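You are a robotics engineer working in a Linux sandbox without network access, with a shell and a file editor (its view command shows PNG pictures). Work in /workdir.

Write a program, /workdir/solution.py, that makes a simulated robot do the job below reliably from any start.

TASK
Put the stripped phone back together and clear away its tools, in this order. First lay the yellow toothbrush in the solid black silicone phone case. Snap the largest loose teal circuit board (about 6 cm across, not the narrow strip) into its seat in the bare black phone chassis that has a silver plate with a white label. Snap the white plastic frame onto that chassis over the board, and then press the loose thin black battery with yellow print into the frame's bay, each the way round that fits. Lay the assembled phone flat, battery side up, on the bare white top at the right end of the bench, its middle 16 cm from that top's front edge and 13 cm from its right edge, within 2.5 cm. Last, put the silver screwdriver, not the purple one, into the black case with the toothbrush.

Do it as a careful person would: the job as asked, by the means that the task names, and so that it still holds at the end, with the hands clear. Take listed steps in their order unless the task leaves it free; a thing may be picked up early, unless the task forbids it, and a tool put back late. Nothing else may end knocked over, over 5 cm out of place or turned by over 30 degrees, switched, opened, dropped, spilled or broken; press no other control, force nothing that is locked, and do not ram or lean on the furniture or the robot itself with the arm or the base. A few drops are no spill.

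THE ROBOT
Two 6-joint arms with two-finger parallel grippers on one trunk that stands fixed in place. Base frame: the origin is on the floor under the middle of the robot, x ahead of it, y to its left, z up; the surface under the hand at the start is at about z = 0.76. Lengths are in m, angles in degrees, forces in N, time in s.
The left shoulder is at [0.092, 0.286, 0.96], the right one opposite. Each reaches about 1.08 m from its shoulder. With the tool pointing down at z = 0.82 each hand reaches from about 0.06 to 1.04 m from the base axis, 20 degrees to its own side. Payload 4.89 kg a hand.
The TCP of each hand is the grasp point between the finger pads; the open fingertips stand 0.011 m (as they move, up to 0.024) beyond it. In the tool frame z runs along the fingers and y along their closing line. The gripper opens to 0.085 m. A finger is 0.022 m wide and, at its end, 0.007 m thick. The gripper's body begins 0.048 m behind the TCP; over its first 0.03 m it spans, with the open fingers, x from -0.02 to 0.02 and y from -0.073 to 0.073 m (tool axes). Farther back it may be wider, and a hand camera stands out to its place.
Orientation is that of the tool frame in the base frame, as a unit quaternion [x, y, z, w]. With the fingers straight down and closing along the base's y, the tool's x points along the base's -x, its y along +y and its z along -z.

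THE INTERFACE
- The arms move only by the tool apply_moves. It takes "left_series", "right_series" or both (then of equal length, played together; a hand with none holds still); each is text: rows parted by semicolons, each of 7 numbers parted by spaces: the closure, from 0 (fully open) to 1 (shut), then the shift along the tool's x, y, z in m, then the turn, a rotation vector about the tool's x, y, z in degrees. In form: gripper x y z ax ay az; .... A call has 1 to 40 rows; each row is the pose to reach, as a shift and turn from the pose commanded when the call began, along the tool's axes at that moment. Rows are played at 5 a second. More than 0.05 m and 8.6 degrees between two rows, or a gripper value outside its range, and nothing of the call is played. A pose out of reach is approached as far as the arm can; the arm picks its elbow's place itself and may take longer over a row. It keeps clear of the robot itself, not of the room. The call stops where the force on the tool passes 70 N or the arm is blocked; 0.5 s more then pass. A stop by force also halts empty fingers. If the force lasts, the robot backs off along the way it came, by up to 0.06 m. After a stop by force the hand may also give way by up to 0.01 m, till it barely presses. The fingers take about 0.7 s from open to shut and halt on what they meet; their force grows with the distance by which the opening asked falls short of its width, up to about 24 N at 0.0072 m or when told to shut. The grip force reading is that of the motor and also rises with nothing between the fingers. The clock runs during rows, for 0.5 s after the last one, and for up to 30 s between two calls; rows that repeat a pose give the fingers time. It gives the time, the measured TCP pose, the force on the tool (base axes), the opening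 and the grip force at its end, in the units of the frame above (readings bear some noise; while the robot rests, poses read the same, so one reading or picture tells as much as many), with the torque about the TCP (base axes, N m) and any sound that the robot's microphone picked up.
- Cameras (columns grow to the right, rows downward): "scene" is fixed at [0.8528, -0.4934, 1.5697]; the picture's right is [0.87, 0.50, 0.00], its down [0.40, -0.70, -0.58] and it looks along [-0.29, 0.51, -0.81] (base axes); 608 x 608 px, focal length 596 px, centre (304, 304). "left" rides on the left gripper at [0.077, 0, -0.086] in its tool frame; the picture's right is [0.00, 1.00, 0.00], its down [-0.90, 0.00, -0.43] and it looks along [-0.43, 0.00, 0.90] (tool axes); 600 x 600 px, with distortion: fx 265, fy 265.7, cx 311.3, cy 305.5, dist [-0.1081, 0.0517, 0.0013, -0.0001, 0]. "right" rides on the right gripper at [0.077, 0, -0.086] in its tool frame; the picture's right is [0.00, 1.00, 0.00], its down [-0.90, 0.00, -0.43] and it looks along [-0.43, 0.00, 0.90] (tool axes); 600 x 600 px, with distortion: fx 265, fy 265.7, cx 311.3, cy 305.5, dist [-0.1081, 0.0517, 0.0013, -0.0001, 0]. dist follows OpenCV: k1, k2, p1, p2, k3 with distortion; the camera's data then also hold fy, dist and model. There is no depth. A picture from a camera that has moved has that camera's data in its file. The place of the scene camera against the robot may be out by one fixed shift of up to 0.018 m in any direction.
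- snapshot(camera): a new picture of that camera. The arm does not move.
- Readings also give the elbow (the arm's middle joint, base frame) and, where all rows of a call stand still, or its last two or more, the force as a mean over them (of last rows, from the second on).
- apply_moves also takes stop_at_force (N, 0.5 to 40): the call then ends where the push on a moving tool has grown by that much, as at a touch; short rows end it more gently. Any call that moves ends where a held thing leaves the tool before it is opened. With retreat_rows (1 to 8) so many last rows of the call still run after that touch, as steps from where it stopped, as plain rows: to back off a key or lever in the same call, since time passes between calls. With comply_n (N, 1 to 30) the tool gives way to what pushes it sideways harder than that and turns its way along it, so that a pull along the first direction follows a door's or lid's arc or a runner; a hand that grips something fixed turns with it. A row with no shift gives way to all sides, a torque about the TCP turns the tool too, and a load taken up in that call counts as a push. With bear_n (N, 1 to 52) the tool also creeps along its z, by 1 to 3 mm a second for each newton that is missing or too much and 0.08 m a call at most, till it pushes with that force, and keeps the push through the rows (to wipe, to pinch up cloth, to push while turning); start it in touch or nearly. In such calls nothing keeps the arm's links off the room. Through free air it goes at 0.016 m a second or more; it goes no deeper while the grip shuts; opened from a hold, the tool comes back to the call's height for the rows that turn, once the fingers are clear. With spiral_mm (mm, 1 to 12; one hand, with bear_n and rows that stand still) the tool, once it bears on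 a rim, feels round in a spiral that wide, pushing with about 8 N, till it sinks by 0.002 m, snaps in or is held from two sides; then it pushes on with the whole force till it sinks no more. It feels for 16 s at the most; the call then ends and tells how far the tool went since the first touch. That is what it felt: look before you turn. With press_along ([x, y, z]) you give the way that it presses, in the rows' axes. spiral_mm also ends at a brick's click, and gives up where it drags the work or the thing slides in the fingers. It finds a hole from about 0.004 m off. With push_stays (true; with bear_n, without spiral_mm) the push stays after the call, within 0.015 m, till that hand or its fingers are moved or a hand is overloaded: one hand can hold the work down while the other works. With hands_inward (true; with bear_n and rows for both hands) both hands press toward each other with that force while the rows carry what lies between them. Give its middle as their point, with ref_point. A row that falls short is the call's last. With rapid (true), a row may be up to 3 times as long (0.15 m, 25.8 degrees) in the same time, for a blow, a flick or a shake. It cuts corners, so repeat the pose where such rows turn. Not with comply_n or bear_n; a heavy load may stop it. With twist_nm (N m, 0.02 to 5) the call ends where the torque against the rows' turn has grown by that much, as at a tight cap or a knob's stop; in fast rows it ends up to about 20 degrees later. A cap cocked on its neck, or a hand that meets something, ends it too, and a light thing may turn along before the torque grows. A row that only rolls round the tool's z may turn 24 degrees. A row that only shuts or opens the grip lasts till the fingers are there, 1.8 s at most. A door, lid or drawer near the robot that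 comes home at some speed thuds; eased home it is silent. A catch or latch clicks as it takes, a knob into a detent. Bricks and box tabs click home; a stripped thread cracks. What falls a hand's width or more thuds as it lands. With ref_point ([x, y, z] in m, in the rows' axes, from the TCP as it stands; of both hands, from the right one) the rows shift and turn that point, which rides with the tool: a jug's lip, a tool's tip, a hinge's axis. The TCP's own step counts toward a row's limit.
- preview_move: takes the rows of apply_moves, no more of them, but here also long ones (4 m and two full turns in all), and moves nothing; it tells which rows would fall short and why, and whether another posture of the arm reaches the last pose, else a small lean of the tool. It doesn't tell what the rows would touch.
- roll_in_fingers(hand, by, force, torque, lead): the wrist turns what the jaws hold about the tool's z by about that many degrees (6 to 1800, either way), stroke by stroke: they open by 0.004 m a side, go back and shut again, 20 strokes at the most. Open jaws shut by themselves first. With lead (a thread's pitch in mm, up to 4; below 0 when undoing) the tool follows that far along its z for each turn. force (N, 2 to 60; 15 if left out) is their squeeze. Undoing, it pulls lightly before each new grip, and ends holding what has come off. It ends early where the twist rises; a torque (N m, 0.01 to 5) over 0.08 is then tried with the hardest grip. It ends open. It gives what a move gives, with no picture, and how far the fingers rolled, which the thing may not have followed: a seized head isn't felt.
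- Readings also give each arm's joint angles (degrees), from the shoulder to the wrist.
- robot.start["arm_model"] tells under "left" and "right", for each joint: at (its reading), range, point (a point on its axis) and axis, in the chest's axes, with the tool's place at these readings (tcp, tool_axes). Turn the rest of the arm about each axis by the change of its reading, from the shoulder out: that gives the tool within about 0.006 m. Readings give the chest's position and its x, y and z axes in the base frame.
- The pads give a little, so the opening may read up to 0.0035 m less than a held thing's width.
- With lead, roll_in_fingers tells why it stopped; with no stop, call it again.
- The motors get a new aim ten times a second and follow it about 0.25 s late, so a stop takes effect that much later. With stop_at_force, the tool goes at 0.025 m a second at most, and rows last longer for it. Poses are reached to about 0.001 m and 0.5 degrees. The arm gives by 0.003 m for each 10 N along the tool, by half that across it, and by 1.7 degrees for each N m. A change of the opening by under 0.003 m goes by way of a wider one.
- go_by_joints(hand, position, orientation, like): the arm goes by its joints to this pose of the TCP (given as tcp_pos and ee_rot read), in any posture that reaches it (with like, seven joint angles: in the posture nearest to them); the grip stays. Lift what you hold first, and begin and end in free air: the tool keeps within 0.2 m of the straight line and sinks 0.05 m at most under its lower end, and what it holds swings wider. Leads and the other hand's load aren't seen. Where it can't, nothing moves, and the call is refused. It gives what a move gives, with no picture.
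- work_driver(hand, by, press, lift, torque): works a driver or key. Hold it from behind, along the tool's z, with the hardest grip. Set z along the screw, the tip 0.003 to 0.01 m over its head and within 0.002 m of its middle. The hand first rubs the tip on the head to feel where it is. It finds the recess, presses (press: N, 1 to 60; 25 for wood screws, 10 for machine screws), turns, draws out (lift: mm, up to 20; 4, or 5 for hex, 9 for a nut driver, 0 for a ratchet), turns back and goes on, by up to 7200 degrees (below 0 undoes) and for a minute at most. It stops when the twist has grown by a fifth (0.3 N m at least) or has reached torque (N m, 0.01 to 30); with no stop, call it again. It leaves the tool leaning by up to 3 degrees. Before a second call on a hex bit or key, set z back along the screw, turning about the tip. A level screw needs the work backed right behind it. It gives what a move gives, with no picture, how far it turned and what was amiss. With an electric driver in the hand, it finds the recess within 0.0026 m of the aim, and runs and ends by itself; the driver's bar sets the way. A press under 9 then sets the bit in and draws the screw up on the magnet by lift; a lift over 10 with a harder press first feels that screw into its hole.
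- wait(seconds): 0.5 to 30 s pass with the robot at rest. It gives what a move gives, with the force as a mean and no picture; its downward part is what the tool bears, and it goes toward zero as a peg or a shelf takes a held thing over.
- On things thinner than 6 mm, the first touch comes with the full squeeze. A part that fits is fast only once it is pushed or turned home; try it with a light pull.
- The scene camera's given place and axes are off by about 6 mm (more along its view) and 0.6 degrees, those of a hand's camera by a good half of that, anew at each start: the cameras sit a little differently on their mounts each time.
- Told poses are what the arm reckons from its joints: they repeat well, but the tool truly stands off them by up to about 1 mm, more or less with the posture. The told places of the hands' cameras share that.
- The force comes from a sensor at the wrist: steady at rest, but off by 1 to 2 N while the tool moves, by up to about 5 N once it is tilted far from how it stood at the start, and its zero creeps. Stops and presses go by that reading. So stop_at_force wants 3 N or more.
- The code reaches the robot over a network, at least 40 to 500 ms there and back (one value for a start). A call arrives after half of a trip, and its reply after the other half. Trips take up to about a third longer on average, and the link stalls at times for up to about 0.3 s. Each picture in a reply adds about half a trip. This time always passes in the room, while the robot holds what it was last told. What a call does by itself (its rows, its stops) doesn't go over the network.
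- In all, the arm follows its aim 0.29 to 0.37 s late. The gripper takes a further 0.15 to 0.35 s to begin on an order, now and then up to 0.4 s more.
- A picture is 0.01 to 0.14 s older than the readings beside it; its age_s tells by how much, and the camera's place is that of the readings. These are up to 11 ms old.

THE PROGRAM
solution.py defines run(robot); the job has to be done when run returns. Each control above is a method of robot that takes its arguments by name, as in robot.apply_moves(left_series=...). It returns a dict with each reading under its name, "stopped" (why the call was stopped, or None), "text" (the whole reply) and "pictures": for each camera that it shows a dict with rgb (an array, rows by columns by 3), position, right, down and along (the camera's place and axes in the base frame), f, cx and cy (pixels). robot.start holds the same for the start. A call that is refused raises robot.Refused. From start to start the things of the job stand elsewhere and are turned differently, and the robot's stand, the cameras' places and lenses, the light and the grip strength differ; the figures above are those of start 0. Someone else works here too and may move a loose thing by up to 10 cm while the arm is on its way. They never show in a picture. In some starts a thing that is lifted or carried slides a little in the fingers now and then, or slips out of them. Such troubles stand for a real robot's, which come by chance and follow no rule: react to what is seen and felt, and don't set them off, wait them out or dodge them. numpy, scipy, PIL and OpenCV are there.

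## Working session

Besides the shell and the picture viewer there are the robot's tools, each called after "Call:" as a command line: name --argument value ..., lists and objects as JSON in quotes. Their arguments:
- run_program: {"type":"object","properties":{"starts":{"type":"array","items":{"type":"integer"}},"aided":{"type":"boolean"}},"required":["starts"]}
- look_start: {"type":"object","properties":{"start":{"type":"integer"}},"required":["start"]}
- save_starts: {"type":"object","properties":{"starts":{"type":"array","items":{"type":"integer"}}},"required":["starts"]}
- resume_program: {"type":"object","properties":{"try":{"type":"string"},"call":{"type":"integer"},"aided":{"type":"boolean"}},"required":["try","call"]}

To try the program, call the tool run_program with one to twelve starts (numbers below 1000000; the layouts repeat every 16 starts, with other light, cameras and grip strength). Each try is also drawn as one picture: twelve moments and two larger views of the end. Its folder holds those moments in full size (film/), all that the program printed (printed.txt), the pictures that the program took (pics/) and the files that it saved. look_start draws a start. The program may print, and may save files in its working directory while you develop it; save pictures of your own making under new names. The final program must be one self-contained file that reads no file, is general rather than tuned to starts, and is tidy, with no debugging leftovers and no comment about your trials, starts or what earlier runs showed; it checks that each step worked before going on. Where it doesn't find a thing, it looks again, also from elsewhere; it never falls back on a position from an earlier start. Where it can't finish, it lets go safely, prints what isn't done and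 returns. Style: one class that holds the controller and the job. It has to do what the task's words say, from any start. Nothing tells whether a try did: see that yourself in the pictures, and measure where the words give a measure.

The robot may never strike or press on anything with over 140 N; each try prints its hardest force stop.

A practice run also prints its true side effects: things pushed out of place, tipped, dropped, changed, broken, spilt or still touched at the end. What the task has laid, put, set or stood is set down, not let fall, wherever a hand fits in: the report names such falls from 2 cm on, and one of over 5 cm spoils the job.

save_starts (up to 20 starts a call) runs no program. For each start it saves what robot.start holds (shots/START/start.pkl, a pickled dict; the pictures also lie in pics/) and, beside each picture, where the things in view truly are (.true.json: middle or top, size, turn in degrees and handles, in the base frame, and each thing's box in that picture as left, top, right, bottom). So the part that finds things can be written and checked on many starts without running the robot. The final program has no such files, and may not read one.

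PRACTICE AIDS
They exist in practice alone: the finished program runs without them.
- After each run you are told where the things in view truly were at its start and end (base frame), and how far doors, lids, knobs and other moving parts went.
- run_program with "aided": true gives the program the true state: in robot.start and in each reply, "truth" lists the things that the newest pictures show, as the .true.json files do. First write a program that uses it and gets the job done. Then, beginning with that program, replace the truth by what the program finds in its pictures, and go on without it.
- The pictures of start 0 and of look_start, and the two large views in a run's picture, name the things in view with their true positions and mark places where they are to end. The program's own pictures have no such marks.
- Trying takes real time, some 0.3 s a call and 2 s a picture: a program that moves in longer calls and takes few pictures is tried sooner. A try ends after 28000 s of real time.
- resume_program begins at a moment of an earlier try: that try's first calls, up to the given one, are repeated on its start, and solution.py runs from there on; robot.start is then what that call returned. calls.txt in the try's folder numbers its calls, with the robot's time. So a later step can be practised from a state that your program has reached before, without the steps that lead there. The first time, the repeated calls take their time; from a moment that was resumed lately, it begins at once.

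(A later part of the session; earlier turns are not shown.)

```bash
cd /workdir; ls; cat build.sh; wc -l src/*; cat src/1_head.py | cut -c1-200 | head -150
```

```text
__pycache__
build.sh
dev
pics
runs
shots
solution.py
src
start0
#!/bin/sh
# build.sh           -> final solution.py ; build.sh dev [extra.py] -> with logger
cd /workdir
cat src/1_head.py src/2_init.py src/3_vision.py src/4_motion.py src/5_find.py src/6_job.py > solution.py
cp solution.py dev/core.py
[ "$1" = dev ] && cat dev/logger.py $2 >> solution.py
python3 -m py_compile solution.py
  169 src/1_head.py
   19 src/2_init.py
  307 src/3_vision.py
  109 src/4_motion.py
  152 src/5_find.py
  363 src/6_job.py
 1119 total
"""Reassemble the stripped phone and clear its tools away into the silicone case.

Every thing is described by the edges that a camera sees on it.  The hand cameras are
calibrated on the tablecloth, the things are found by these edges, and each part is lined up
with its seat in pictures that show both.  Heights are felt by touch.
"""
import math
from collections import namedtuple
from types import SimpleNamespace

import cv2
import numpy as np
from scipy import fft
from scipy.optimize import least_squares
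from scipy.spatial.transform import Rotation

MM = 0.001
TABLE = 0.76
OPEN = 0.085
DOWN = np.diag([-1.0, 1.0, -1.0, 1.0])
SHOULDERS = {"left": np.array([0.06, 0.42]), "right": np.array([0.06, -0.42])}
PARKING = {"left": (0.45, 0.45), "right": (0.42, -0.5)}
REACH = 0.91

# Heights of the TCP: over all that lies flat, for a look around, and over all that stands.
LOW, MIDDLE, HIGH = TABLE + 0.052, TABLE + 0.15, TABLE + 0.25

# Places on the bench, from the front right corner of the white top.
GOAL = (0.152, 0.133)
HAND_OVER = (0.075, 0.2)
STATIONS = {"right": ((0.07, 0.38), (0.26, 0.31)), "left": ((0.09, 0.59), (0.28, 0.59), (0.28, 0.42), (0.09, 0.42))}

# How the inside of an outline differs from its outside, as weights of log red, green and blue.
BRIGHT = (0.33, 0.34, 0.33)
DARK = (-0.33, -0.34, -0.33)
WHITE = (0.0, 0.2, 0.8)
CLEAR = (0.0, -0.2, -0.8)
BLACK = (-0.7, -0.3, 0.0)
TEAL = (-1.0, 0.5, 0.5)
YELLOW = (0.5, 0.5, -1.0)
ORANGE = (1.0, -1.0, 0.0)
PURPLE = (0.5, -1.0, 0.5)
STEEL = (-1.0, 0.0, 1.0)
LIME = (-0.6, 1.6, -1.0)

# Outlines in mm, in each thing's own axes (y along it, z up from its underside):
# (kind, numbers, height of the upper edge, height of the lower edge, contrast).
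# A box is (left, bottom, right, top, corner radius); a ring is a polygon and a line an open one,
# both with the inside to their left; a rod is a list of (y, radius).
SCREWDRIVER = ((-61, 0.8), (-36, 1.1), (-25, 3.1), (-24, 3.7), (-5, 3.7), (-3, 4.1), (52, 4.1), (53, 5.3), (58, 5.3),
               (61, 3.0))
SHAPES = {
    "plate": [
        ("box", (-27.8, -49.9, 22.9, 6.9, 1.5), 3.0, 3.0, BRIGHT),
        ("box", (-16.4, -26.0, 14.7, -0.9, 2.0), 3.0, 3.0, BRIGHT),
        ("box", (-25.4, 0.1, -21.6, 3.9, 1.9), 3.0, 3.0, DARK),
        ("box", (16.3, -47.3, 20.0, -43.6, 1.8), 3.0, 3.0, DARK),
        ("box", (-25.2, -32.2, -23.7, -12.8, 0.6), 3.0, 3.0, DARK),
        ("box", (18.8, -26.1, 20.3, -6.8, 0.6), 3.0, 3.0, DARK),
    ],
    "tray": [
        ("box", (-32.0, -66.0, 32.0, 66.0, 8.0), 4.6, 0.3, BLACK),
    ],
    "board seat": [
        ("ring", ((1.7, 15.3), (5.7, 15.3), (5.7, 9.3), (9.1, 9.3), (9.2, 21.1), (11.2, 21.1), (11.2, 9.3),
                  (13.9, 9.3), (13.9, 21.1), (15.2, 21.1), (15.2, 10.4), (18.7, 10.4), (18.7, 8.8),
                  (26.3, 8.8), (26.3, 24.9), (3.7, 24.9), (1.7, 20.6)), 3.2, 3.2, BRIGHT),
        ("box", (-12.9, 21.0, -4.1, 30.3, 2.0), 3.2, 3.2, BRIGHT),
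        ("box", (-5.2, 43.1, 3.2, 49.2, 1.5), 3.0, 3.0, BRIGHT),
        ("box", (-22.6, 42.8, -18.4, 54.2, 1.5), 3.0, 3.0, BRIGHT),
    ],
    "board": [
        ("ring", ((-27.0, -13.6), (-13.0, -27.7), (-9.8, -27.7), (-9.5, -20.2), (-6.4, -20.2), (-6.4, -9.7),
                  (2.6, -9.5), (2.6, -2.5), (23.5, -2.5), (24.5, -15.0), (28.2, -15.0), (28.2, 14.1),
                  (19.1, 26.6), (-19.6, 26.6), (-28.2, 15.0)), 1.1, 0.2, TEAL),
        ("box", (-27.0, -6.4, 2.3, 19.1, 2.0), 2.2, 2.2, BRIGHT),
        ("box", (-22.9, -2.1, -1.7, 14.7, 0.5), 2.3, 2.3, DARK),
        ("box", (3.3, -0.9, 26.5, 18.8, 2.0), 2.2, 2.2, BRIGHT),
        ("box", (4.6, 0.6, 25.0, 17.1, 1.0), 2.3, 2.3, DARK),
    ],
    "frame": [
        ("box", (-34.1, -68.2, 34.1, 68.2, 9.5), 6.2, 0.9, WHITE),
        ("box", (-28.0, -50.4, 24.0, 7.6, 0.3), 6.4, 5.1, CLEAR),
        ("box", (-4.9, 10.3, 15.0, 24.2, 0.3), 6.3, 5.0, CLEAR),
        ("box", (-27.9, 33.8, -17.2, 46.5, 0.3), 6.5, 5.3, CLEAR),
        ("box", (-5.7, 41.7, 5.6, 52.8, 3.5), 7.5, 7.5, CLEAR),
    ],
    "cell": [
        ("box", (-24.2, -27.2, 24.2, 27.2, 1.0), 4.7, 0.3, BLACK),
    ],
    "print": [
        ("box", (-12.4, -1.2, 12.0, 8.9, 0.2), 4.6, 4.6, YELLOW),
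        ("box", (-24.2, -24.1, 24.2, -18.0, 0.2), 4.6, 4.6, YELLOW),
    ],
    "case": [
        ("box", (-41.0, -82.4, 41.0, 82.4, 11.0), 12.0, 3.0, DARK),
        ("box", (2.9, 53.7, 19.2, 70.1, 8.0), 2.7, 2.7, BRIGHT),
        ("box", (-10.3, 63.8, 2.2, 68.9, 2.5), 2.7, 2.7, BRIGHT),
        ("box", (23.4, 49.2, 28.7, 54.7, 2.6), 2.7, 2.7, BRIGHT),
    ],
    "toothbrush": [
        ("rod", ((-90, 1.5), (-84, 4.2), (-72, 5.4), (-52, 5.9), (-12, 5.4), (8, 4.9), (18, 3.9)), 6.5, 6.5, YELLOW),
        ("rod", ((18, 3.9), (28, 3.3), (43, 2.9), (53, 3.9), (62, 6.1), (72, 7.1), (80, 6.5), (86, 4.4), (89, 1.5)),
         12.0, 12.0, YELLOW),
        ("line", ((4.0, 18.3), (-4.0, 18.3)), 12.0, 12.0, ORANGE),
    ],
    "steel on cloth": [("rod", SCREWDRIVER, 4.8, 4.8, STEEL)],
    "steel on white": [("rod", SCREWDRIVER, 4.8, 4.8, DARK)],
    "steel on black": [("rod", SCREWDRIVER, 4.8, 4.8, BRIGHT)],
    "corner": [
        ("line", ((0, 200), (0, 0), (200, 0)), 0.0, -20.0, BRIGHT),
    ],
}

# Where the pieces sit in the chassis once they are snapped in, in mm.
SEATS = {"board": (0.3, 36.2, 3.3), "frame": (0.1, -0.6, 1.7), "battery": (-2.2, -22.2, 3.0)}

# How a thing is recognised: the ways it may look (each a list of shapes), how far its edges may stray (mm),
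# the share of them that must be found, the hand that usually serves it, and that hand's place for a close
# look (m beyond the thing's middle, height).
Thing = namedtuple("Thing", "looks tolerance least hand beyond height")
THINGS = {
    "toothbrush": Thing([["toothbrush"]], 0.8, 0.45, "right", 0.04, TABLE + 0.085),
    "case": Thing([["case"]], 0.7, 0.5, "right", 0.04, TABLE + 0.085),
    "screwdriver": Thing([["steel on cloth"], ["steel on white"], ["steel on black"]], 0.6, 0.4, "right", 0.045,
                         TABLE + 0.06),
    "board": Thing([["board"]], 0.45, 0.5, "left", 0.055, LOW),
    "frame": Thing([["frame"]], 0.45, 0.6, "left", 0.055, LOW),
    "battery": Thing([["cell", "print"]], 0.45, 0.5, "left", 0.055, LOW),
    "chassis": Thing([["tray", "plate", "board seat"]], 0.45, 0.55, "left", 0.055, LOW),
    "chassis with board": Thing([["tray", "plate", "board: board"]], 0.45, 0.55, "left", 0.055, LOW),
    "chassis with frame": Thing([["plate", "frame: frame"]], 0.45, 0.55, "left", 0.055, LOW),
    "phone": Thing([["frame: frame", "battery: print"]], 0.6, 0.5, "left", 0.015, TABLE + 0.075),
}

# Colours that the slim things must show along their axis: (from y, to y, weights, least, most).
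PAINT = {
    "toothbrush": [(-55, 10, YELLOW, 0.6, 3.0), (58, 82, ORANGE, -0.4, 0.2)],
    "screwdriver": [(2, 50, STEEL, -0.35, 0.25), (2, 50, PURPLE, -0.15, 0.2), (2, 50, BRIGHT, -1.15, -0.19)],
}

# How a thing is held, in mm: its size, its balance point, the opening before, the opening asked (which sets
# the squeeze), the opening that then reads, the fingertips' height over its underside, and how high it is
# carried: low, but so that an end still clears the bench if it tips in the fingers.
Grip = namedtuple("Grip", "size along before asked held clearance lift")
GRIPS = {
    "toothbrush": Grip((15, 180, 15), 13, 28, 0, 10.3, 1.0, 45),
    "screwdriver": Grip((11, 122, 11), 5, 20, 0, 8.4, 1.0, 45),
    "board": Grip((58, 57, 3), 4, 62, 55, 56.7, 0.0, 20),
    "frame": Grip((70, 138, 8), 0, 78, 64, 69.1, 3.0, 32),
```

```bash
cd /workdir; cat src/6_job.py
```

```text
    # ---------------------------------------------------------------- gripping and carrying

    def carried(self):
        """The pose of the held thing."""
        return self.tool() @ self.load.hold

    def beyond_outline(self, shape, pose, points):
        """How far points lie outside the box that outlines a shape at this pose; below zero inside."""
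        _, _, right, top, radius = np.array(SHAPES[shape][0][1]) * MM
        over = np.abs(self.apply(np.linalg.inv(pose), points)[..., :2]) - (right - radius, top - radius)
        return np.linalg.norm(np.maximum(over, 0), axis=-1) + np.minimum(over.max(-1), 0) - radius

    def grip_spot(self, name, pose):
        """Where to grip a thing: at its balance point or, for a tool, as near to it as keeps off the case's rim."""
        grip = GRIPS[name]
        across, along = np.meshgrid(np.outer((-1, 1), grip.before / 2 + np.array((0, 4, 8))), np.arange(-12, 13, 4))
        fingers = np.c_[across.ravel(), along.ravel(), np.zeros(across.size)]

        def room(shift):
            places = self.apply(pose, (fingers + (0, grip.along + shift, 0)) * MM)
            return min(np.abs(self.beyond_outline("case", self.known["case"], places) + 3 * MM).min(), 7 * MM)

        shift = max(sorted(range(-36, 25, 4), key=abs), key=room) if name in TOOLS else 0
        return self.apply(pose, (0, (grip.along + shift) * MM, 0))

    def pick(self, name, fit, heading):
        """Grip a thing across its width, leaning with it if it is propped up, and lift it; tells whether that worked."""
        grip, pose = GRIPS[name], fit.pose.copy()
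        if name in TOOLS or (self.tilt(pose) < 2 and pose[2, 3] < TABLE + 2 * MM):
            pose = self.level(pose)
        spot, normal = self.grip_spot(name, pose), pose[:3, 2]
        self.travel(spot, LOW, heading)
        self.set_opening(grip.before * MM)
        above = spot + normal * self.finger_length(grip.before * MM) + (0, 0, 7 * MM)
        stopped = self.move(above, heading, pace=0.008, lean=np.cross((0, 0, 1), normal), stop_at_force=6.0)
        if not (stopped or self.touch_down(spot[2] - TABLE + 12 * MM)):
            return False
        short = self.tip_height() - (spot[2] - TABLE)
        if short > (grip.size[2] + 1) * MM:
            return False
        clearance = grip.clearance * MM - max(short + MM, 0) * (short > MM) - min(short + MM, 0)
        if clearance > 0.5 * MM:
            self.rise(clearance)
        self.set_opening(grip.asked * MM)
        if name in TOOLS:
            pose[2, 3] += max(short, 0)
        if pose[2, 3] < TABLE + MM or name not in self.homes:
            self.homes[name] = pose
        self.load = SimpleNamespace(name=name, grip=grip, hold=np.linalg.inv(self.tool()) @ pose, ends=None)
        if abs(self.opening() - grip.held * MM) > 4 * MM:
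            self.release()
            return False
        if name == "toothbrush":
            self.load.ends = self.brush_ends(self.look())
        lift = max(grip.lift * MM + TABLE - pose[2, 3], 0.015)
        return self.check_load(self.rise(lift, pace=0.005)) is not None

    def is_empty(self):
        """Whether the fingers have closed further than the load would let them."""
        return self.opening() < (self.load.grip.held + self.load.grip.asked + 0.3) / 2 * MM

    def brush_ends(self, view):
        """How much of each end of the held toothbrush shows where it was when it was gripped."""
        model = self.models["toothbrush"][0]
        pixels = self.project(view, self.apply(self.carried(), np.c_[model.xy * (0.78, 0.95), model.upper]))
        shown = np.log(self.sample(view.rgb, pixels[None])[0] + 12.0) @ LIME > 0.17
        return np.array([shown[side * model.xy[:, 1] > 0.055].mean() for side in (-1, 1)])

    def mask_thing(self, view, name, pose):
        """Mark what a thing hides in the view."""
        width, length, height = GRIPS[name].size
        solid = FRAME_BARS if name == "frame" else [(-width / 2, -length / 2, width / 2, length / 2)]
        for left, bottom, right, top in np.array(solid) * MM:
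            self.mask_box(view, pose, (left, right), (bottom, top), (0, height * MM))
        return view

    def check_load(self, stopped):
        """After a move, see how the held thing sits; the view with that thing masked, or None if it is given up."""
        load = self.load
        if stopped or self.is_empty():
            return self.abandon(stopped)
        view = self.look()
        if load.name == "toothbrush" and np.any(self.brush_ends(view) < load.ends - 0.35):
            print("The toothbrush has tipped in the fingers.")
            return self.set_down()
        if load.name not in TOOLS:
            model = self.models[load.name][0]
            firm = self.fit([view], model, self.carried(), lift=0.5 * MM, lean=0.5)
            slid = self.fit([view], model, self.carried(), slack=8 * MM, lift=3 * MM, lean=5.0)
            fit = slid if slid.score > firm.score + 0.1 else firm
            if fit.score < 0.85 * THINGS[load.name].least:
                return self.abandon(None)
            load.hold = np.linalg.inv(self.tool()) @ fit.pose
        return self.mask_thing(view, load.name, self.carried())

    def tool_for(self, pose):
        """The position and heading of the upright hand that bring the held thing to a level pose."""
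        hold = DOWN @ self.load.hold
        heading = self.wrap(self.yaw(pose) - self.yaw(hold))
        return pose[:3, 3] - self.apply(self.pose(0, 0, 0, heading), hold[:3, 3]), heading

    def lengthwise(self, heading):
        """The yaw of the held thing that lays it along a heading without turning the hand round."""
        return heading + math.copysign(90, self.yaw(DOWN @ self.load.hold))

    def carry(self, pose, height=None):
        """Take the held thing to a pose with its underside this many mm over the table; tells why it stopped."""
        height = self.load.grip.lift if height is None else height
        return self.move(*self.tool_for(self.level(pose, TABLE + height * MM)), pace=0.016)

    def escort(self, pose):
        """Carry the held thing to a pose, the long toothbrush in short hops; the last view, or None if it is given up."""
        start, view = self.carried(), None
        swing = self.tool_for(pose)[1] - self.heading()
        way = self.apart(start, pose) + 0.05 * abs(math.radians(swing))
        hops = math.ceil(way / 0.04) if self.load.name == "toothbrush" else 1
        for share in np.linspace(0, 1, max(hops, 1) + 1)[1:]:
            place = start[:3, 3] + share * (pose[:3, 3] - start[:3, 3])
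            view = self.check_load(self.carry(self.pose(*place, self.yaw(pose) - (1 - share) * swing)))
            if view is None:
                break
        return view

    def release(self):
        """Open the fingers a little and draw them up."""
        self.known[self.load.name] = self.level(self.carried(), max(self.carried()[2, 3], TABLE))
        before, self.load = self.load.grip.before, None
        self.set_opening(max(before * MM, self.opening() + 4 * MM))
        self.rise(0.028)

    def set_down(self, rest=4 * MM):
        """Lower the held thing until it rests, and let go.

        One that touches higher than it can rest has tipped in the fingers: a loose grip lets it swing level.
        """
        self.touch_down(self.carried()[2, 3] - TABLE + 8 * MM)
        if self.carried()[2, 3] > TABLE + rest and not self.is_empty():
            if self.load.grip.held - self.load.grip.asked > 3.5:
                self.set_opening(self.opening() - 0.7 * MM)
            self.touch_down(self.carried()[2, 3] - TABLE + 4 * MM)
        self.release()

    def abandon(self, stopped):
        """Give up a grip: note where a lost thing fell, or put back one that may still be held."""
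        name = self.load.name
        gone = "left the tool" in (stopped or "") or self.is_empty()
        if not gone:
            stopped = self.carry(self.carried()) or self.carry(self.homes[name])
            gone = "left the tool" in (stopped or "") or self.is_empty()
        if gone:
            self.known[name], self.load = self.level(self.carried()), None
        else:
            self.set_down()
        print(f"The {name} was {'lost' if gone else 'put back'}.")

    def follow(self, name, fit, view):
        """Refit a thing in a view in which another one covers it partly; None if it is no longer to be seen."""
        again = self.fit([view], fit.model, fit.pose)
        if again.score > THINGS[name].least:
            return again
        return next((other for other in self.sightings(name, [view], fit.pose) if other.score > THINGS[name].least), None)

    # ---------------------------------------------------------------- the assembly

    @staticmethod
    def seat(name, base):
        """The pose of a part in its seat."""
        seat = np.eye(4)
        seat[:3, 3] = np.array(SEATS[name]) * MM
        return base.pose @ seat

    def line_up(self, name, base):
        """Bring the held part just over its seat, or else give up the grip; the base's fit, or None if it is gone."""
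        mount, grip = MOUNTS[name], self.load.grip
        height = grip.lift
        for _ in range(6):
            planned = self.tool_for(self.seat(name, base))
            view = self.check_load(self.carry(self.seat(name, base), height))
            if view is None:
                return base
            base = self.follow(mount.base, base, view)
            if base is None or self.tilt(self.carried()) > 3:
                break
            self.known[mount.base] = base.pose
            position, heading = self.tool_for(self.seat(name, base))
            change = np.linalg.norm(position[:2] - planned[0][:2]) + abs(heading - planned[1]) * MM
            if height == mount.hover and change < 1.2 * MM:
                if change < 0.4 * MM or not self.carry(self.seat(name, base), height):
                    return base
                break
            if change > 8 * MM and height == mount.hover:
                self.rise((grip.lift - height) * MM)
            height = mount.hover if change < 8 * MM else grip.lift
        self.abandon(self.now["stopped"])
        return base

    def touch(self, pose, spot):
        """Bring the closed fingertips down on a spot (mm) of a part; tells whether they met it."""
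        place, heading = self.apply(pose, np.array(spot) * MM), self.fold(self.yaw(pose) + 90)
        self.travel(place, LOW, heading)
        self.set_opening(0.0)
        above = place + (0, 0, self.finger_length(0.0) + 8 * MM)
        return self.move(above, heading, pace=0.008, stop_at_force=6.0) or self.touch_down(14 * MM)

    def press_home(self, name, base, snaps):
        """Press on a part in its seat, spot after spot, until the count of snaps has grown."""
        for spot in MOUNTS[name].spots:
            if self.snaps == snaps:
                if self.touch(self.seat(name, base), spot):
                    self.play(np.outer((0.3, 0.6, 1, 1, 1), (0, 0, -4 * MM)))
                self.rise(0.024)

    def drag(self, name, pose, target):
        """Slide a part toward another pose under the closed fingertips."""
        spot = MOUNTS[name].spots[0]
        shift = self.apply(target, np.array(spot) * MM) - self.apply(pose, np.array(spot) * MM)
        if self.touch(pose, spot):
            swing = self.wrap(self.yaw(target) - self.yaw(pose))
            self.move(self.tool()[:3, 3] + (*shift[:2], 0), self.heading() + swing, pace=0.002, bear_n=3.0)
        self.rise(0.024)
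        self.known[name] = target

    def clear_of(self, base, pose):
        """A pose a little further out from the base, on the side where a part lies."""
        steps = [0.02 * self.direction(self.yaw(base.pose) + turn) for turn in (0, 90, 180, 270)]
        places = [pose[:3, 3] + (*step, 0) for step in steps]
        return self.pose(*max(places, key=lambda place: self.beyond_outline("tray", base.pose, place)), self.yaw(pose))

    def snap_in(self, name):
        """Put a part in its seat and press it home, until it has snapped and is seen to sit there.

        A part that has fallen where the fingers cannot pinch it is slid into its seat or clear of the chassis.
        """
        mount, snaps, base, misses, slides = MOUNTS[name], self.snaps, None, 0, 0
        for _ in range(12):
            base = base or self.locate(mount.base, "left")
            part = self.locate(name, "left")
            beyond = self.beyond_outline("tray", base.pose, part.pose[:3, 3])
            if beyond < 0.04:
                base = self.follow(mount.base, base, self.mask_thing(part.view, name, part.pose)) or base
                self.known[mount.base] = base.pose
            near = self.apart(part.pose, self.seat(name, base)) < 0.012
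            if slides < 3 and (near or (misses and beyond < -0.012)):
                self.drag(name, part.pose, self.seat(name, base))
                self.press_home(name, base, snaps)
                slides += 1
            elif misses > (beyond > 0.045):
                self.drag(name, part.pose, self.clear_of(base, part.pose))
                misses = 0
            elif self.pick(name, part, self.grip_heading(part.pose, base.pose)):
                base, misses, slides = self.line_up(name, base), 0, 0
                if self.load:
                    self.touch_down((mount.hover + 4) * MM)
                    self.release()
                    self.press_home(name, base, snaps)
            else:
                misses += 1
            if self.snaps > snaps:
                self.known[mount.result] = self.known[mount.base]
                self.locate(mount.result, "left")
                return
        raise RuntimeError(f"the {name} did not snap in")

    def grip_heading(self, start, end):
        """Of the two ways to grip a thing across, the one that turns the wrist least between two poses."""
        swing = self.wrap(self.yaw(end) - self.yaw(start))
        headings = [self.wrap(self.yaw(start) + turn) for turn in (90, -90)]
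        return min(headings, key=lambda heading: max(abs(heading), abs(self.wrap(heading + swing))))

    # ---------------------------------------------------------------- laying things down

    def lies_in_case(self, name, pose, case):
        """Whether a tool is inside the rim; of the toothbrush, which is longer than the case, the handle's end is not."""
        ends = (-20, 87) if name == "toothbrush" else (-60, 60)
        return self.beyond_outline("case", case.pose, self.apply(pose, np.outer(ends, (0, MM, 0)))).max() < -5 * MM

    def place_in_case(self, name, case):
        """The pose for the held tool: along the case, each tool in its own half, the brush's head on the floor."""
        yaw = self.lengthwise(self.fold(self.yaw(case.pose) + 90))
        head = np.sign(math.cos(math.radians(yaw - self.yaw(case.pose))))
        x, y = (-13, -21 * head) if name == "toothbrush" else (13, 0)
        return self.pose(*self.apply(case.pose, (x * MM, y * MM, 0)), yaw)

    def hand_over(self):
        """Leave the held thing on the white top, where the other hand reaches it."""
        self.lay(self.pose(*self.bench(HAND_OVER), TABLE, self.lengthwise(0)))

    def lay(self, pose):
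        """Take the held thing along the bare front of the bench to a pose and set it down."""
        start, end, front = self.carried()[:2, 3], pose[:2, 3], self.bench(HAND_OVER)[0]
        route = [(front, start[1]), (front, end[1]), end] if self.apart(self.carried(), pose) > 0.04 else [end]
        for place in route:
            stop = self.pose(*place, TABLE, self.yaw(pose))
            if self.apart(self.carried(), stop) > 3 * MM and self.escort(stop) is None:
                return
        self.set_down()

    def stow(self, name):
        """Lay a tool in the case, until it is seen to lie there."""
        for _ in range(8):
            case = self.locate("case")
            hand = self.hand
            tool = self.locate(name, hand)
            if self.lies_in_case(name, tool.pose, case):
                return
            if not self.pick(name, tool, self.fold(self.yaw(tool.pose) + 90)):
                continue
            if self.hand != hand:
                self.hand_over()
                continue
            for _ in range(3):
                planned = self.place_in_case(name, case)
                view = self.escort(planned)
                case = view and self.follow("case", case, view)
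                if not case or self.apart(planned, self.place_in_case(name, case)) < 0.01:
                    break
            if not self.load:
                continue
            if not case or self.carry(self.place_in_case(name, case)):
                self.abandon(self.now["stopped"])
            else:
                self.set_down(rest=0.017)
        raise RuntimeError(f"the {name} is not in the case")

    def deliver_phone(self):
        """Lay the phone at its place on the white top, until it is seen to lie there."""
        goal = self.bench(GOAL)
        hand = self.hand_for(goal, "left")
        for _ in range(7):
            phone = self.locate("phone", hand)
            if np.linalg.norm(phone.pose[:2, 3] - goal) < 7 * MM and self.tilt(phone.pose) < 3:
                return
            if not self.pick("phone", phone, self.fold(self.yaw(phone.pose) + 90)):
                continue
            if self.hand == hand:
                self.lay(self.pose(*goal, TABLE, self.lengthwise(0)))
            else:
                self.hand_over()
        raise RuntimeError("the phone is not at its place")

    # ---------------------------------------------------------------- the job

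    def do(self):
        steps = [("find the bench", self.get_bearings),
                 ("lay the toothbrush in the case", lambda: self.stow("toothbrush")),
                 ("snap the board into the chassis", lambda: self.snap_in("board")),
                 ("snap the frame onto the chassis", lambda: self.snap_in("frame")),
                 ("press the battery into its bay", lambda: self.snap_in("battery")),
                 ("lay the phone on the white top", self.deliver_phone),
                 ("put the screwdriver in the case", lambda: self.stow("screwdriver"))]
        try:
            while steps:
                steps[0][1]()
                print("Done:", steps.pop(0)[0])
        except (RuntimeError, self.robot.Refused) as trouble:
            print(f"Stopped, because {trouble}. Not done: " + "; ".join(words for words, _ in steps))
            if self.load:
                self.set_down()
        self.park()


def run(robot):
    PhoneJob(robot).do()
```

```bash
cd /workdir; sed -n 150,170p src/1_head.py; cat src/2_init.py src/4_motion.py src/5_find.py
```

```text
    "frame": Grip((70, 138, 8), 0, 78, 64, 69.1, 3.0, 32),
    "battery": Grip((50, 56, 5), 0, 56, 45, 49.1, 3.0, 22),
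    "phone": Grip((70, 138, 10), -3, 82, 60, 69.0, 4.0, 40),
}

TOOLS = ("toothbrush", "screwdriver")

# The solid parts of the frame, around the window through which the chassis is seen (left, bottom, right, top).
FRAME_BARS = ((-35, -69, 35, -50), (-35, 7, 35, 69), (-35, -69, -28, 69), (24, -69, 35, 69))

# The assembly: what each part goes onto, what that makes, how high it is lined up over the table (mm), and
# spots on its top to press it home (mm, in its own axes).
Mount = namedtuple("Mount", "base result hover spots")
MOUNTS = {
    "board": Mount("chassis", "chassis with board", 9.5, ((-4, 4, 2.3), (14, 9, 2.3), (-16, 4, 2.3))),
    "frame": Mount("chassis with board", "chassis with frame", 9.5, ((-14, 20, 6.4), (0, -59, 6.4), (18, 40, 6.4))),
    "battery": Mount("chassis with frame", "phone", 12.5, ((0, 0, 5), (0, 12, 5), (0, -12, 5))),
}


class PhoneJob:
    """The controller of both hands and the job that they do."""

    def __init__(self, robot):
        self.robot, self.now = robot, robot.start
        self.aim = {hand: self.tool(hand) for hand in SHOULDERS}
        self.closure = dict.fromkeys(SHOULDERS, 0.0)
        self.correction = {hand: np.zeros(7) for hand in SHOULDERS}
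        self.models = {name: [self.edge_model(look, thing.tolerance) for look in thing.looks]
                       for name, thing in THINGS.items()}
        self.hand = None
        self.calibrated = set()
        self.cloth = self.corner = None
        self.surveys = {}
        self.known = {}
        self.homes = {}
        self.load = None
        self.snaps = 0

    # ---------------------------------------------------------------- moving and feeling

    def tool(self, hand=None):
        """The measured pose of a hand's TCP."""
        hand = hand or self.hand
        pose = np.eye(4)
        pose[:3, :3] = Rotation.from_quat(self.now[hand + "_ee_rot"]).as_matrix()
        pose[:3, 3] = self.now[hand + "_tcp_pos"]
        return pose

    def heading(self):
        """The yaw of the hand: 0 when it closes along the base's y with its camera toward the robot."""
        return self.yaw(self.aim[self.hand] @ DOWN)

    def opening(self):
        return self.now[self.hand + "_grip_width"]

    def tip_height(self):
        """How high the fingertips are over the table."""
        return self.tool()[2, 3] - self.finger_length(self.opening()) - TABLE

    @staticmethod
    def stretch(hand, place):
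        """How far a place is from a hand's shoulder, seen from above."""
        return np.linalg.norm(np.asarray(place)[:2] - SHOULDERS[hand])

    def listen(self, reply):
        """Count the snaps that a reply tells of."""
        self.snaps += any(line.startswith("heard") and "snap" in line for line in reply["text"].splitlines())
        return reply

    def play(self, shifts, turns=None, **options):
        """Play rows of shifts and turns, given in base axes from the commanded pose, and keep track of that pose."""
        hand, aim = self.hand, self.aim[self.hand]
        turns = np.zeros_like(shifts) if turns is None else turns
        rows = np.c_[np.full(len(shifts), self.closure[hand]), shifts @ aim[:3, :3], turns @ aim[:3, :3]]
        series = "; ".join(" ".join(f"{value:.5f}" for value in row) for row in rows)
        self.now = self.listen(self.robot.apply_moves(**{hand + "_series": series}, **options))
        aim = self.nudged(aim, np.r_[shifts[-1], np.radians(turns[-1])])
        gap = self.difference(aim, self.tool())
        astray = np.linalg.norm(gap[:3]) > 1.6 * MM or np.linalg.norm(gap[3:]) > 0.02
        pressing = self.now[hand + "_ft_force"][2] > 2.5 and gap[2] > MM
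        self.aim[hand] = self.nudged(aim, gap * (1 if self.now["stopped"] else 0 if pressing else 1 if astray else 0.25))
        return self.now["stopped"]

    def move(self, position, heading, pace=0.028, lean=(0, 0, 0), **options):
        """Go to a position along a straight line, pointing down, starting and ending gently; tells why it stopped."""
        for _ in range(6):
            start = self.aim[self.hand]
            shift, swing = np.asarray(position) - start[:3, 3], heading - self.heading()
            share = min(1.0, 140.0 / max(abs(swing), 1e-6), 36 * pace / max(np.linalg.norm(shift), 1e-6))
            end = self.nudged(self.pose(0, 0, 0, heading - swing * (1 - share)) @ DOWN, np.r_[0, 0, 0, lean])
            turn = np.degrees(self.difference(start, end)[3:])
            count = max(2, math.ceil(share * np.linalg.norm(shift) / pace), math.ceil(np.linalg.norm(turn) / 5.2))
            ease = (1 - np.cos(np.pi * np.minimum(np.arange(1, count + 2) / count, 1)))[:, None] / 2
            stopped = self.play(ease * share * shift, ease * turn, **options)
            if stopped or share == 1.0:
                return stopped
        return None

    def travel(self, place, height, heading=0.0):
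        """Take the empty hand as near to a place as it reaches at this height, leaving the table straight up."""
        if self.tool()[2, 3] < LOW - 5 * MM:
            self.rise(LOW - self.tool()[2, 3])
        shoulder = SHOULDERS[self.hand]
        offset = np.asarray(place)[:2] - shoulder
        reach = REACH - 0.8 * (height - TABLE) ** 2
        self.move(np.r_[shoulder + offset * min(1.0, reach / np.linalg.norm(offset)), height], heading)

    def set_opening(self, width):
        closure = float(np.clip(1 - width / OPEN, 0, 1))
        if closure != self.closure[self.hand]:
            self.closure[self.hand] = closure
            self.play(np.zeros((2, 3)))

    def rise(self, height, pace=0.008):
        """Move straight up (or down) by this much; tells why it stopped."""
        count = max(2, math.ceil(abs(height) / pace))
        return self.play(np.outer(np.minimum(np.arange(1, count + 2) / count, 1), (0, 0, height)))

    def touch_down(self, depth, force=3.0):
        """Sink slowly until something pushes back; tells why it stopped."""
        count = min(40, math.ceil(depth / (0.6 * MM)))
        return self.play(np.outer(np.arange(1, count + 1) / count, (0, 0, -depth)), stop_at_force=force)

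    def park(self):
        """Take the hand up and out of the way."""
        if self.tool()[2, 3] < HIGH - 0.02:
            self.travel(self.tool()[:2, 3], HIGH, self.heading())
        self.travel(PARKING[self.hand], HIGH)

    def use(self, hand):
        """Make this the working hand: the other one makes room, and a new one gets its camera calibrated."""
        if self.hand != hand:
            self.park()
            self.hand = hand
        if hand not in self.calibrated:
            self.calibrate()

    def look(self):
        """A new view from the hand's camera."""
        picture = self.listen(self.robot.snapshot(camera=self.hand))["pictures"][self.hand]
        return self.make_view(picture, self.tool(), self.opening(), self.correction[self.hand])

    def look_from(self, place, height, heading=0.0):
        self.travel(place, height, heading)
        self.set_opening(OPEN)
        return self.look()

    # ---------------------------------------------------------------- looking around

    def cloth_spot(self, views):
        """The middle of the warm-coloured cloth, as far as both hands reach it with ease."""
        total = count = 0
        for view in views:
            log, valid, places = self.top_view(view, (0.62, 0.0), 160, 4 * MM, TABLE)
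            total, count = total + np.clip(log[..., 0] - log[..., 2], -0.5, 0.6) * valid, count + valid
        warmth = cv2.blur(total / np.maximum(count, 1), (36, 36))
        for shoulder in SHOULDERS.values():
            warmth[np.linalg.norm(places[..., :2] - shoulder, axis=2) > REACH - 0.11] = -1
        return places[np.unravel_index(warmth.argmax(), warmth.shape)][:2]

    def calibrate(self):
        """Find how the hand's camera really sits, from views of the cloth with the wrist turned and shifted."""
        results = []
        for shift in ((0, 0), (0, 0.06), (0.04, 0.03)):
            self.travel(self.cloth + shift, MIDDLE)
            views = [self.look_from(self.cloth + shift + beyond * self.direction(heading), TABLE + 0.065, heading)
                     for beyond, heading in ((0.035, -70), (0.06, 0), (0.01, 0), (0.035, 70))]
            results.append(self.solve_camera(views))
            if results[-1][1] < 0.25 * MM:
                break
        self.correction[self.hand] = min(results, key=lambda result: result[1])[0]
        self.calibrated.add(self.hand)

    def find_corner(self, view):
        """The fit of the white top's front right corner in a view, or None."""
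        log, valid, places = self.top_view(view, view.position, 300, 2.5 * MM, TABLE)
        brightness = log.mean(2)
        white = valid & (np.ptp(log, axis=2) < 0.22) & (brightness > np.percentile(brightness[valid], 97) - 0.4)
        white = cv2.morphologyEx(white.astype(np.uint8), cv2.MORPH_OPEN, np.ones((13, 13), np.uint8))
        count, labels, stats, _ = cv2.connectedComponentsWithStats(white)
        if count < 2:
            return None
        cells = places[labels == 1 + stats[1:, cv2.CC_STAT_AREA].argmax()]
        guess = self.pose(*cells[(cells[:, 0] + cells[:, 1]).argmin()], 0)
        fit = self.fit([view], self.edge_model(["corner"], 1.0, 3 * MM), guess, slack=12 * MM)
        return fit if fit.score > 0.7 and fit.seen > 0.7 else None

    def get_bearings(self):
        """Make room, calibrate the right camera and find the white top, from whose corner the bench is measured."""
        self.hand = "left"
        self.park()
        self.hand = "right"
        self.cloth = self.cloth_spot([self.look_from((0.62, -0.02), HIGH)])
        self.use("right")
        self.travel(self.cloth, HIGH)
        for place in ((0.62, -0.3), (0.7, -0.4), (0.54, -0.2), (0.78, -0.3), (0.6, -0.52)):
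            fit = self.find_corner(self.look_from(place, HIGH))
            if fit:
                self.corner = self.level(fit.pose)
                self.travel(self.cloth, HIGH)
                return
        raise RuntimeError("the white top was not found")

    def bench(self, place):
        """A place on the bench in the base frame."""
        return self.apply(self.corner, (*place, 0))[:2]

    def survey(self, hand, sweep):
        """Views of a hand's part of the bench; each further sweep takes new ones from other places."""
        if sweep or hand not in self.surveys:
            self.use(hand)
            shift, heading = (((0, 0), 0), ((0.06, 0.07), 25), ((-0.06, 0.04), -25))[sweep]
            self.surveys[hand] = [self.look_from(self.bench(np.add(station, shift)), MIDDLE, heading)
                                  for station in STATIONS[hand]]
        return self.surveys[hand]

    def in_work_area(self, pose):
        """Whether a hand gets near there, leaving alone the back of the white top, where tall things stand."""
        back, left, _ = self.apply(np.linalg.inv(self.corner), pose[:3, 3])
        near = min(self.stretch(hand, pose[:2, 3]) for hand in SHOULDERS) < REACH + 0.08
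        return near and back > -0.05 and left > 0 and (back < 0.2 or left > 0.2)

    def has_paint(self, name, fit):
        """Whether a fit shows the thing's own colours, taken against the bright parts of its view."""
        for start, end, weights, least, most in PAINT.get(name, ()):
            white = np.percentile(fit.view.rgb[fit.view.free > 0][::7].mean(1), 90) + 12.0
            points = np.linspace((0, start, 8), (0, end, 8), 25) * MM
            pixels = self.project(fit.view, self.apply(fit.pose, points))[None]
            free = self.sample(fit.view.free, pixels, False)[0] > 0
            values = np.log((self.sample(fit.view.rgb, pixels)[0][free] + 12.0) / white) @ weights
            if not free.any() or not least < np.median(values) < most:
                return False
        return True

    def settle(self, view, model, guess):
        """The better of two fits: lying as guessed, or tilted on top of something."""
        flat = self.fit([view], model, guess, slack=4 * MM)
        propped = self.fit([view], model, flat.pose, lift=4 * MM, lean=4.0)
        return propped if propped.score > flat.score + 0.08 and propped.pose[2, 3] > TABLE - 2 * MM else flat

    def sightings(self, name, views, near=None):
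        """Where the views show a thing, best first: anywhere, or in all its looks near a known pose."""
        fits = []
        for view in views:
            for model in self.models[name][:1 if near is None else None]:
                guesses = self.proposals(view, model)
                if near is not None:
                    guesses = [near] + [guess for guess in guesses if self.apart(guess, near) < 0.16]
                fits += [self.settle(view, model, guess) for guess in guesses]
        found = []
        for fit in sorted(fits, key=lambda fit: -fit.score * min(fit.seen + 0.3, 1.0)):
            fresh = all(self.apart(fit.pose, other.pose) > 0.03 for other in found)
            if fresh and fit.score > 0.85 * THINGS[name].least and fit.seen > 0.35 and self.has_paint(name, fit):
                found.append(fit)
        return [fit for fit in found if self.in_work_area(fit.pose)]

    def hand_for(self, place, wish):
        """The wished hand if it reaches a place, or else the nearer one."""
        return wish if self.stretch(wish, place) <= REACH else min(SHOULDERS, key=lambda hand: self.stretch(hand, place))

    def inspect(self, name, lead, hand=None):
        """Look closely where a thing should be, following it if it is near; its fit, or None."""
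        thing = THINGS[name]
        for _ in range(3):
            self.use(self.hand_for(lead[:2, 3], hand or thing.hand))
            heading = self.fold(self.yaw(lead) + 90)
            view = self.look_from(lead[:2, 3] + thing.beyond * self.direction(heading), thing.height, heading)
            fit = next(iter(self.sightings(name, [view], lead)), None)
            if fit is None:
                return None
            if self.apart(fit.pose, lead) < 0.015 and abs(self.fold(self.yaw(fit.pose) - self.yaw(lead))) < 15:
                return fit if fit.score > thing.least else None
            lead = fit.pose
        return None

    def leads(self, name):
        """Poses worth a close look for a thing, likeliest first; when they run out, it looks around anew."""
        own = THINGS[name].hand
        for sweep in range(3):
            for hand in [own] + [other for other in SHOULDERS if other != own and sweep]:
                if name in self.known and not sweep:
                    poses = [self.known[name]]
                else:
                    poses = [fit.pose for fit in self.sightings(name, self.survey(hand, sweep))[:2]]
                for pose in poses:
                    yield pose
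                    if pose is poses[0]:
                        view = self.look_from(pose[:2, 3], MIDDLE)
                        yield from [fit.pose for fit in self.sightings(name, [view], pose)[:2]]

    def locate(self, name, hand=None):
        """A close fit of a thing as it lies now; the hand that took the view is then the working one."""
        for lead in self.leads(name):
            fit = self.inspect(name, lead, hand)
            if fit:
                self.known[name] = fit.pose
                return fit
        raise RuntimeError(f"the {name} was not found")
```

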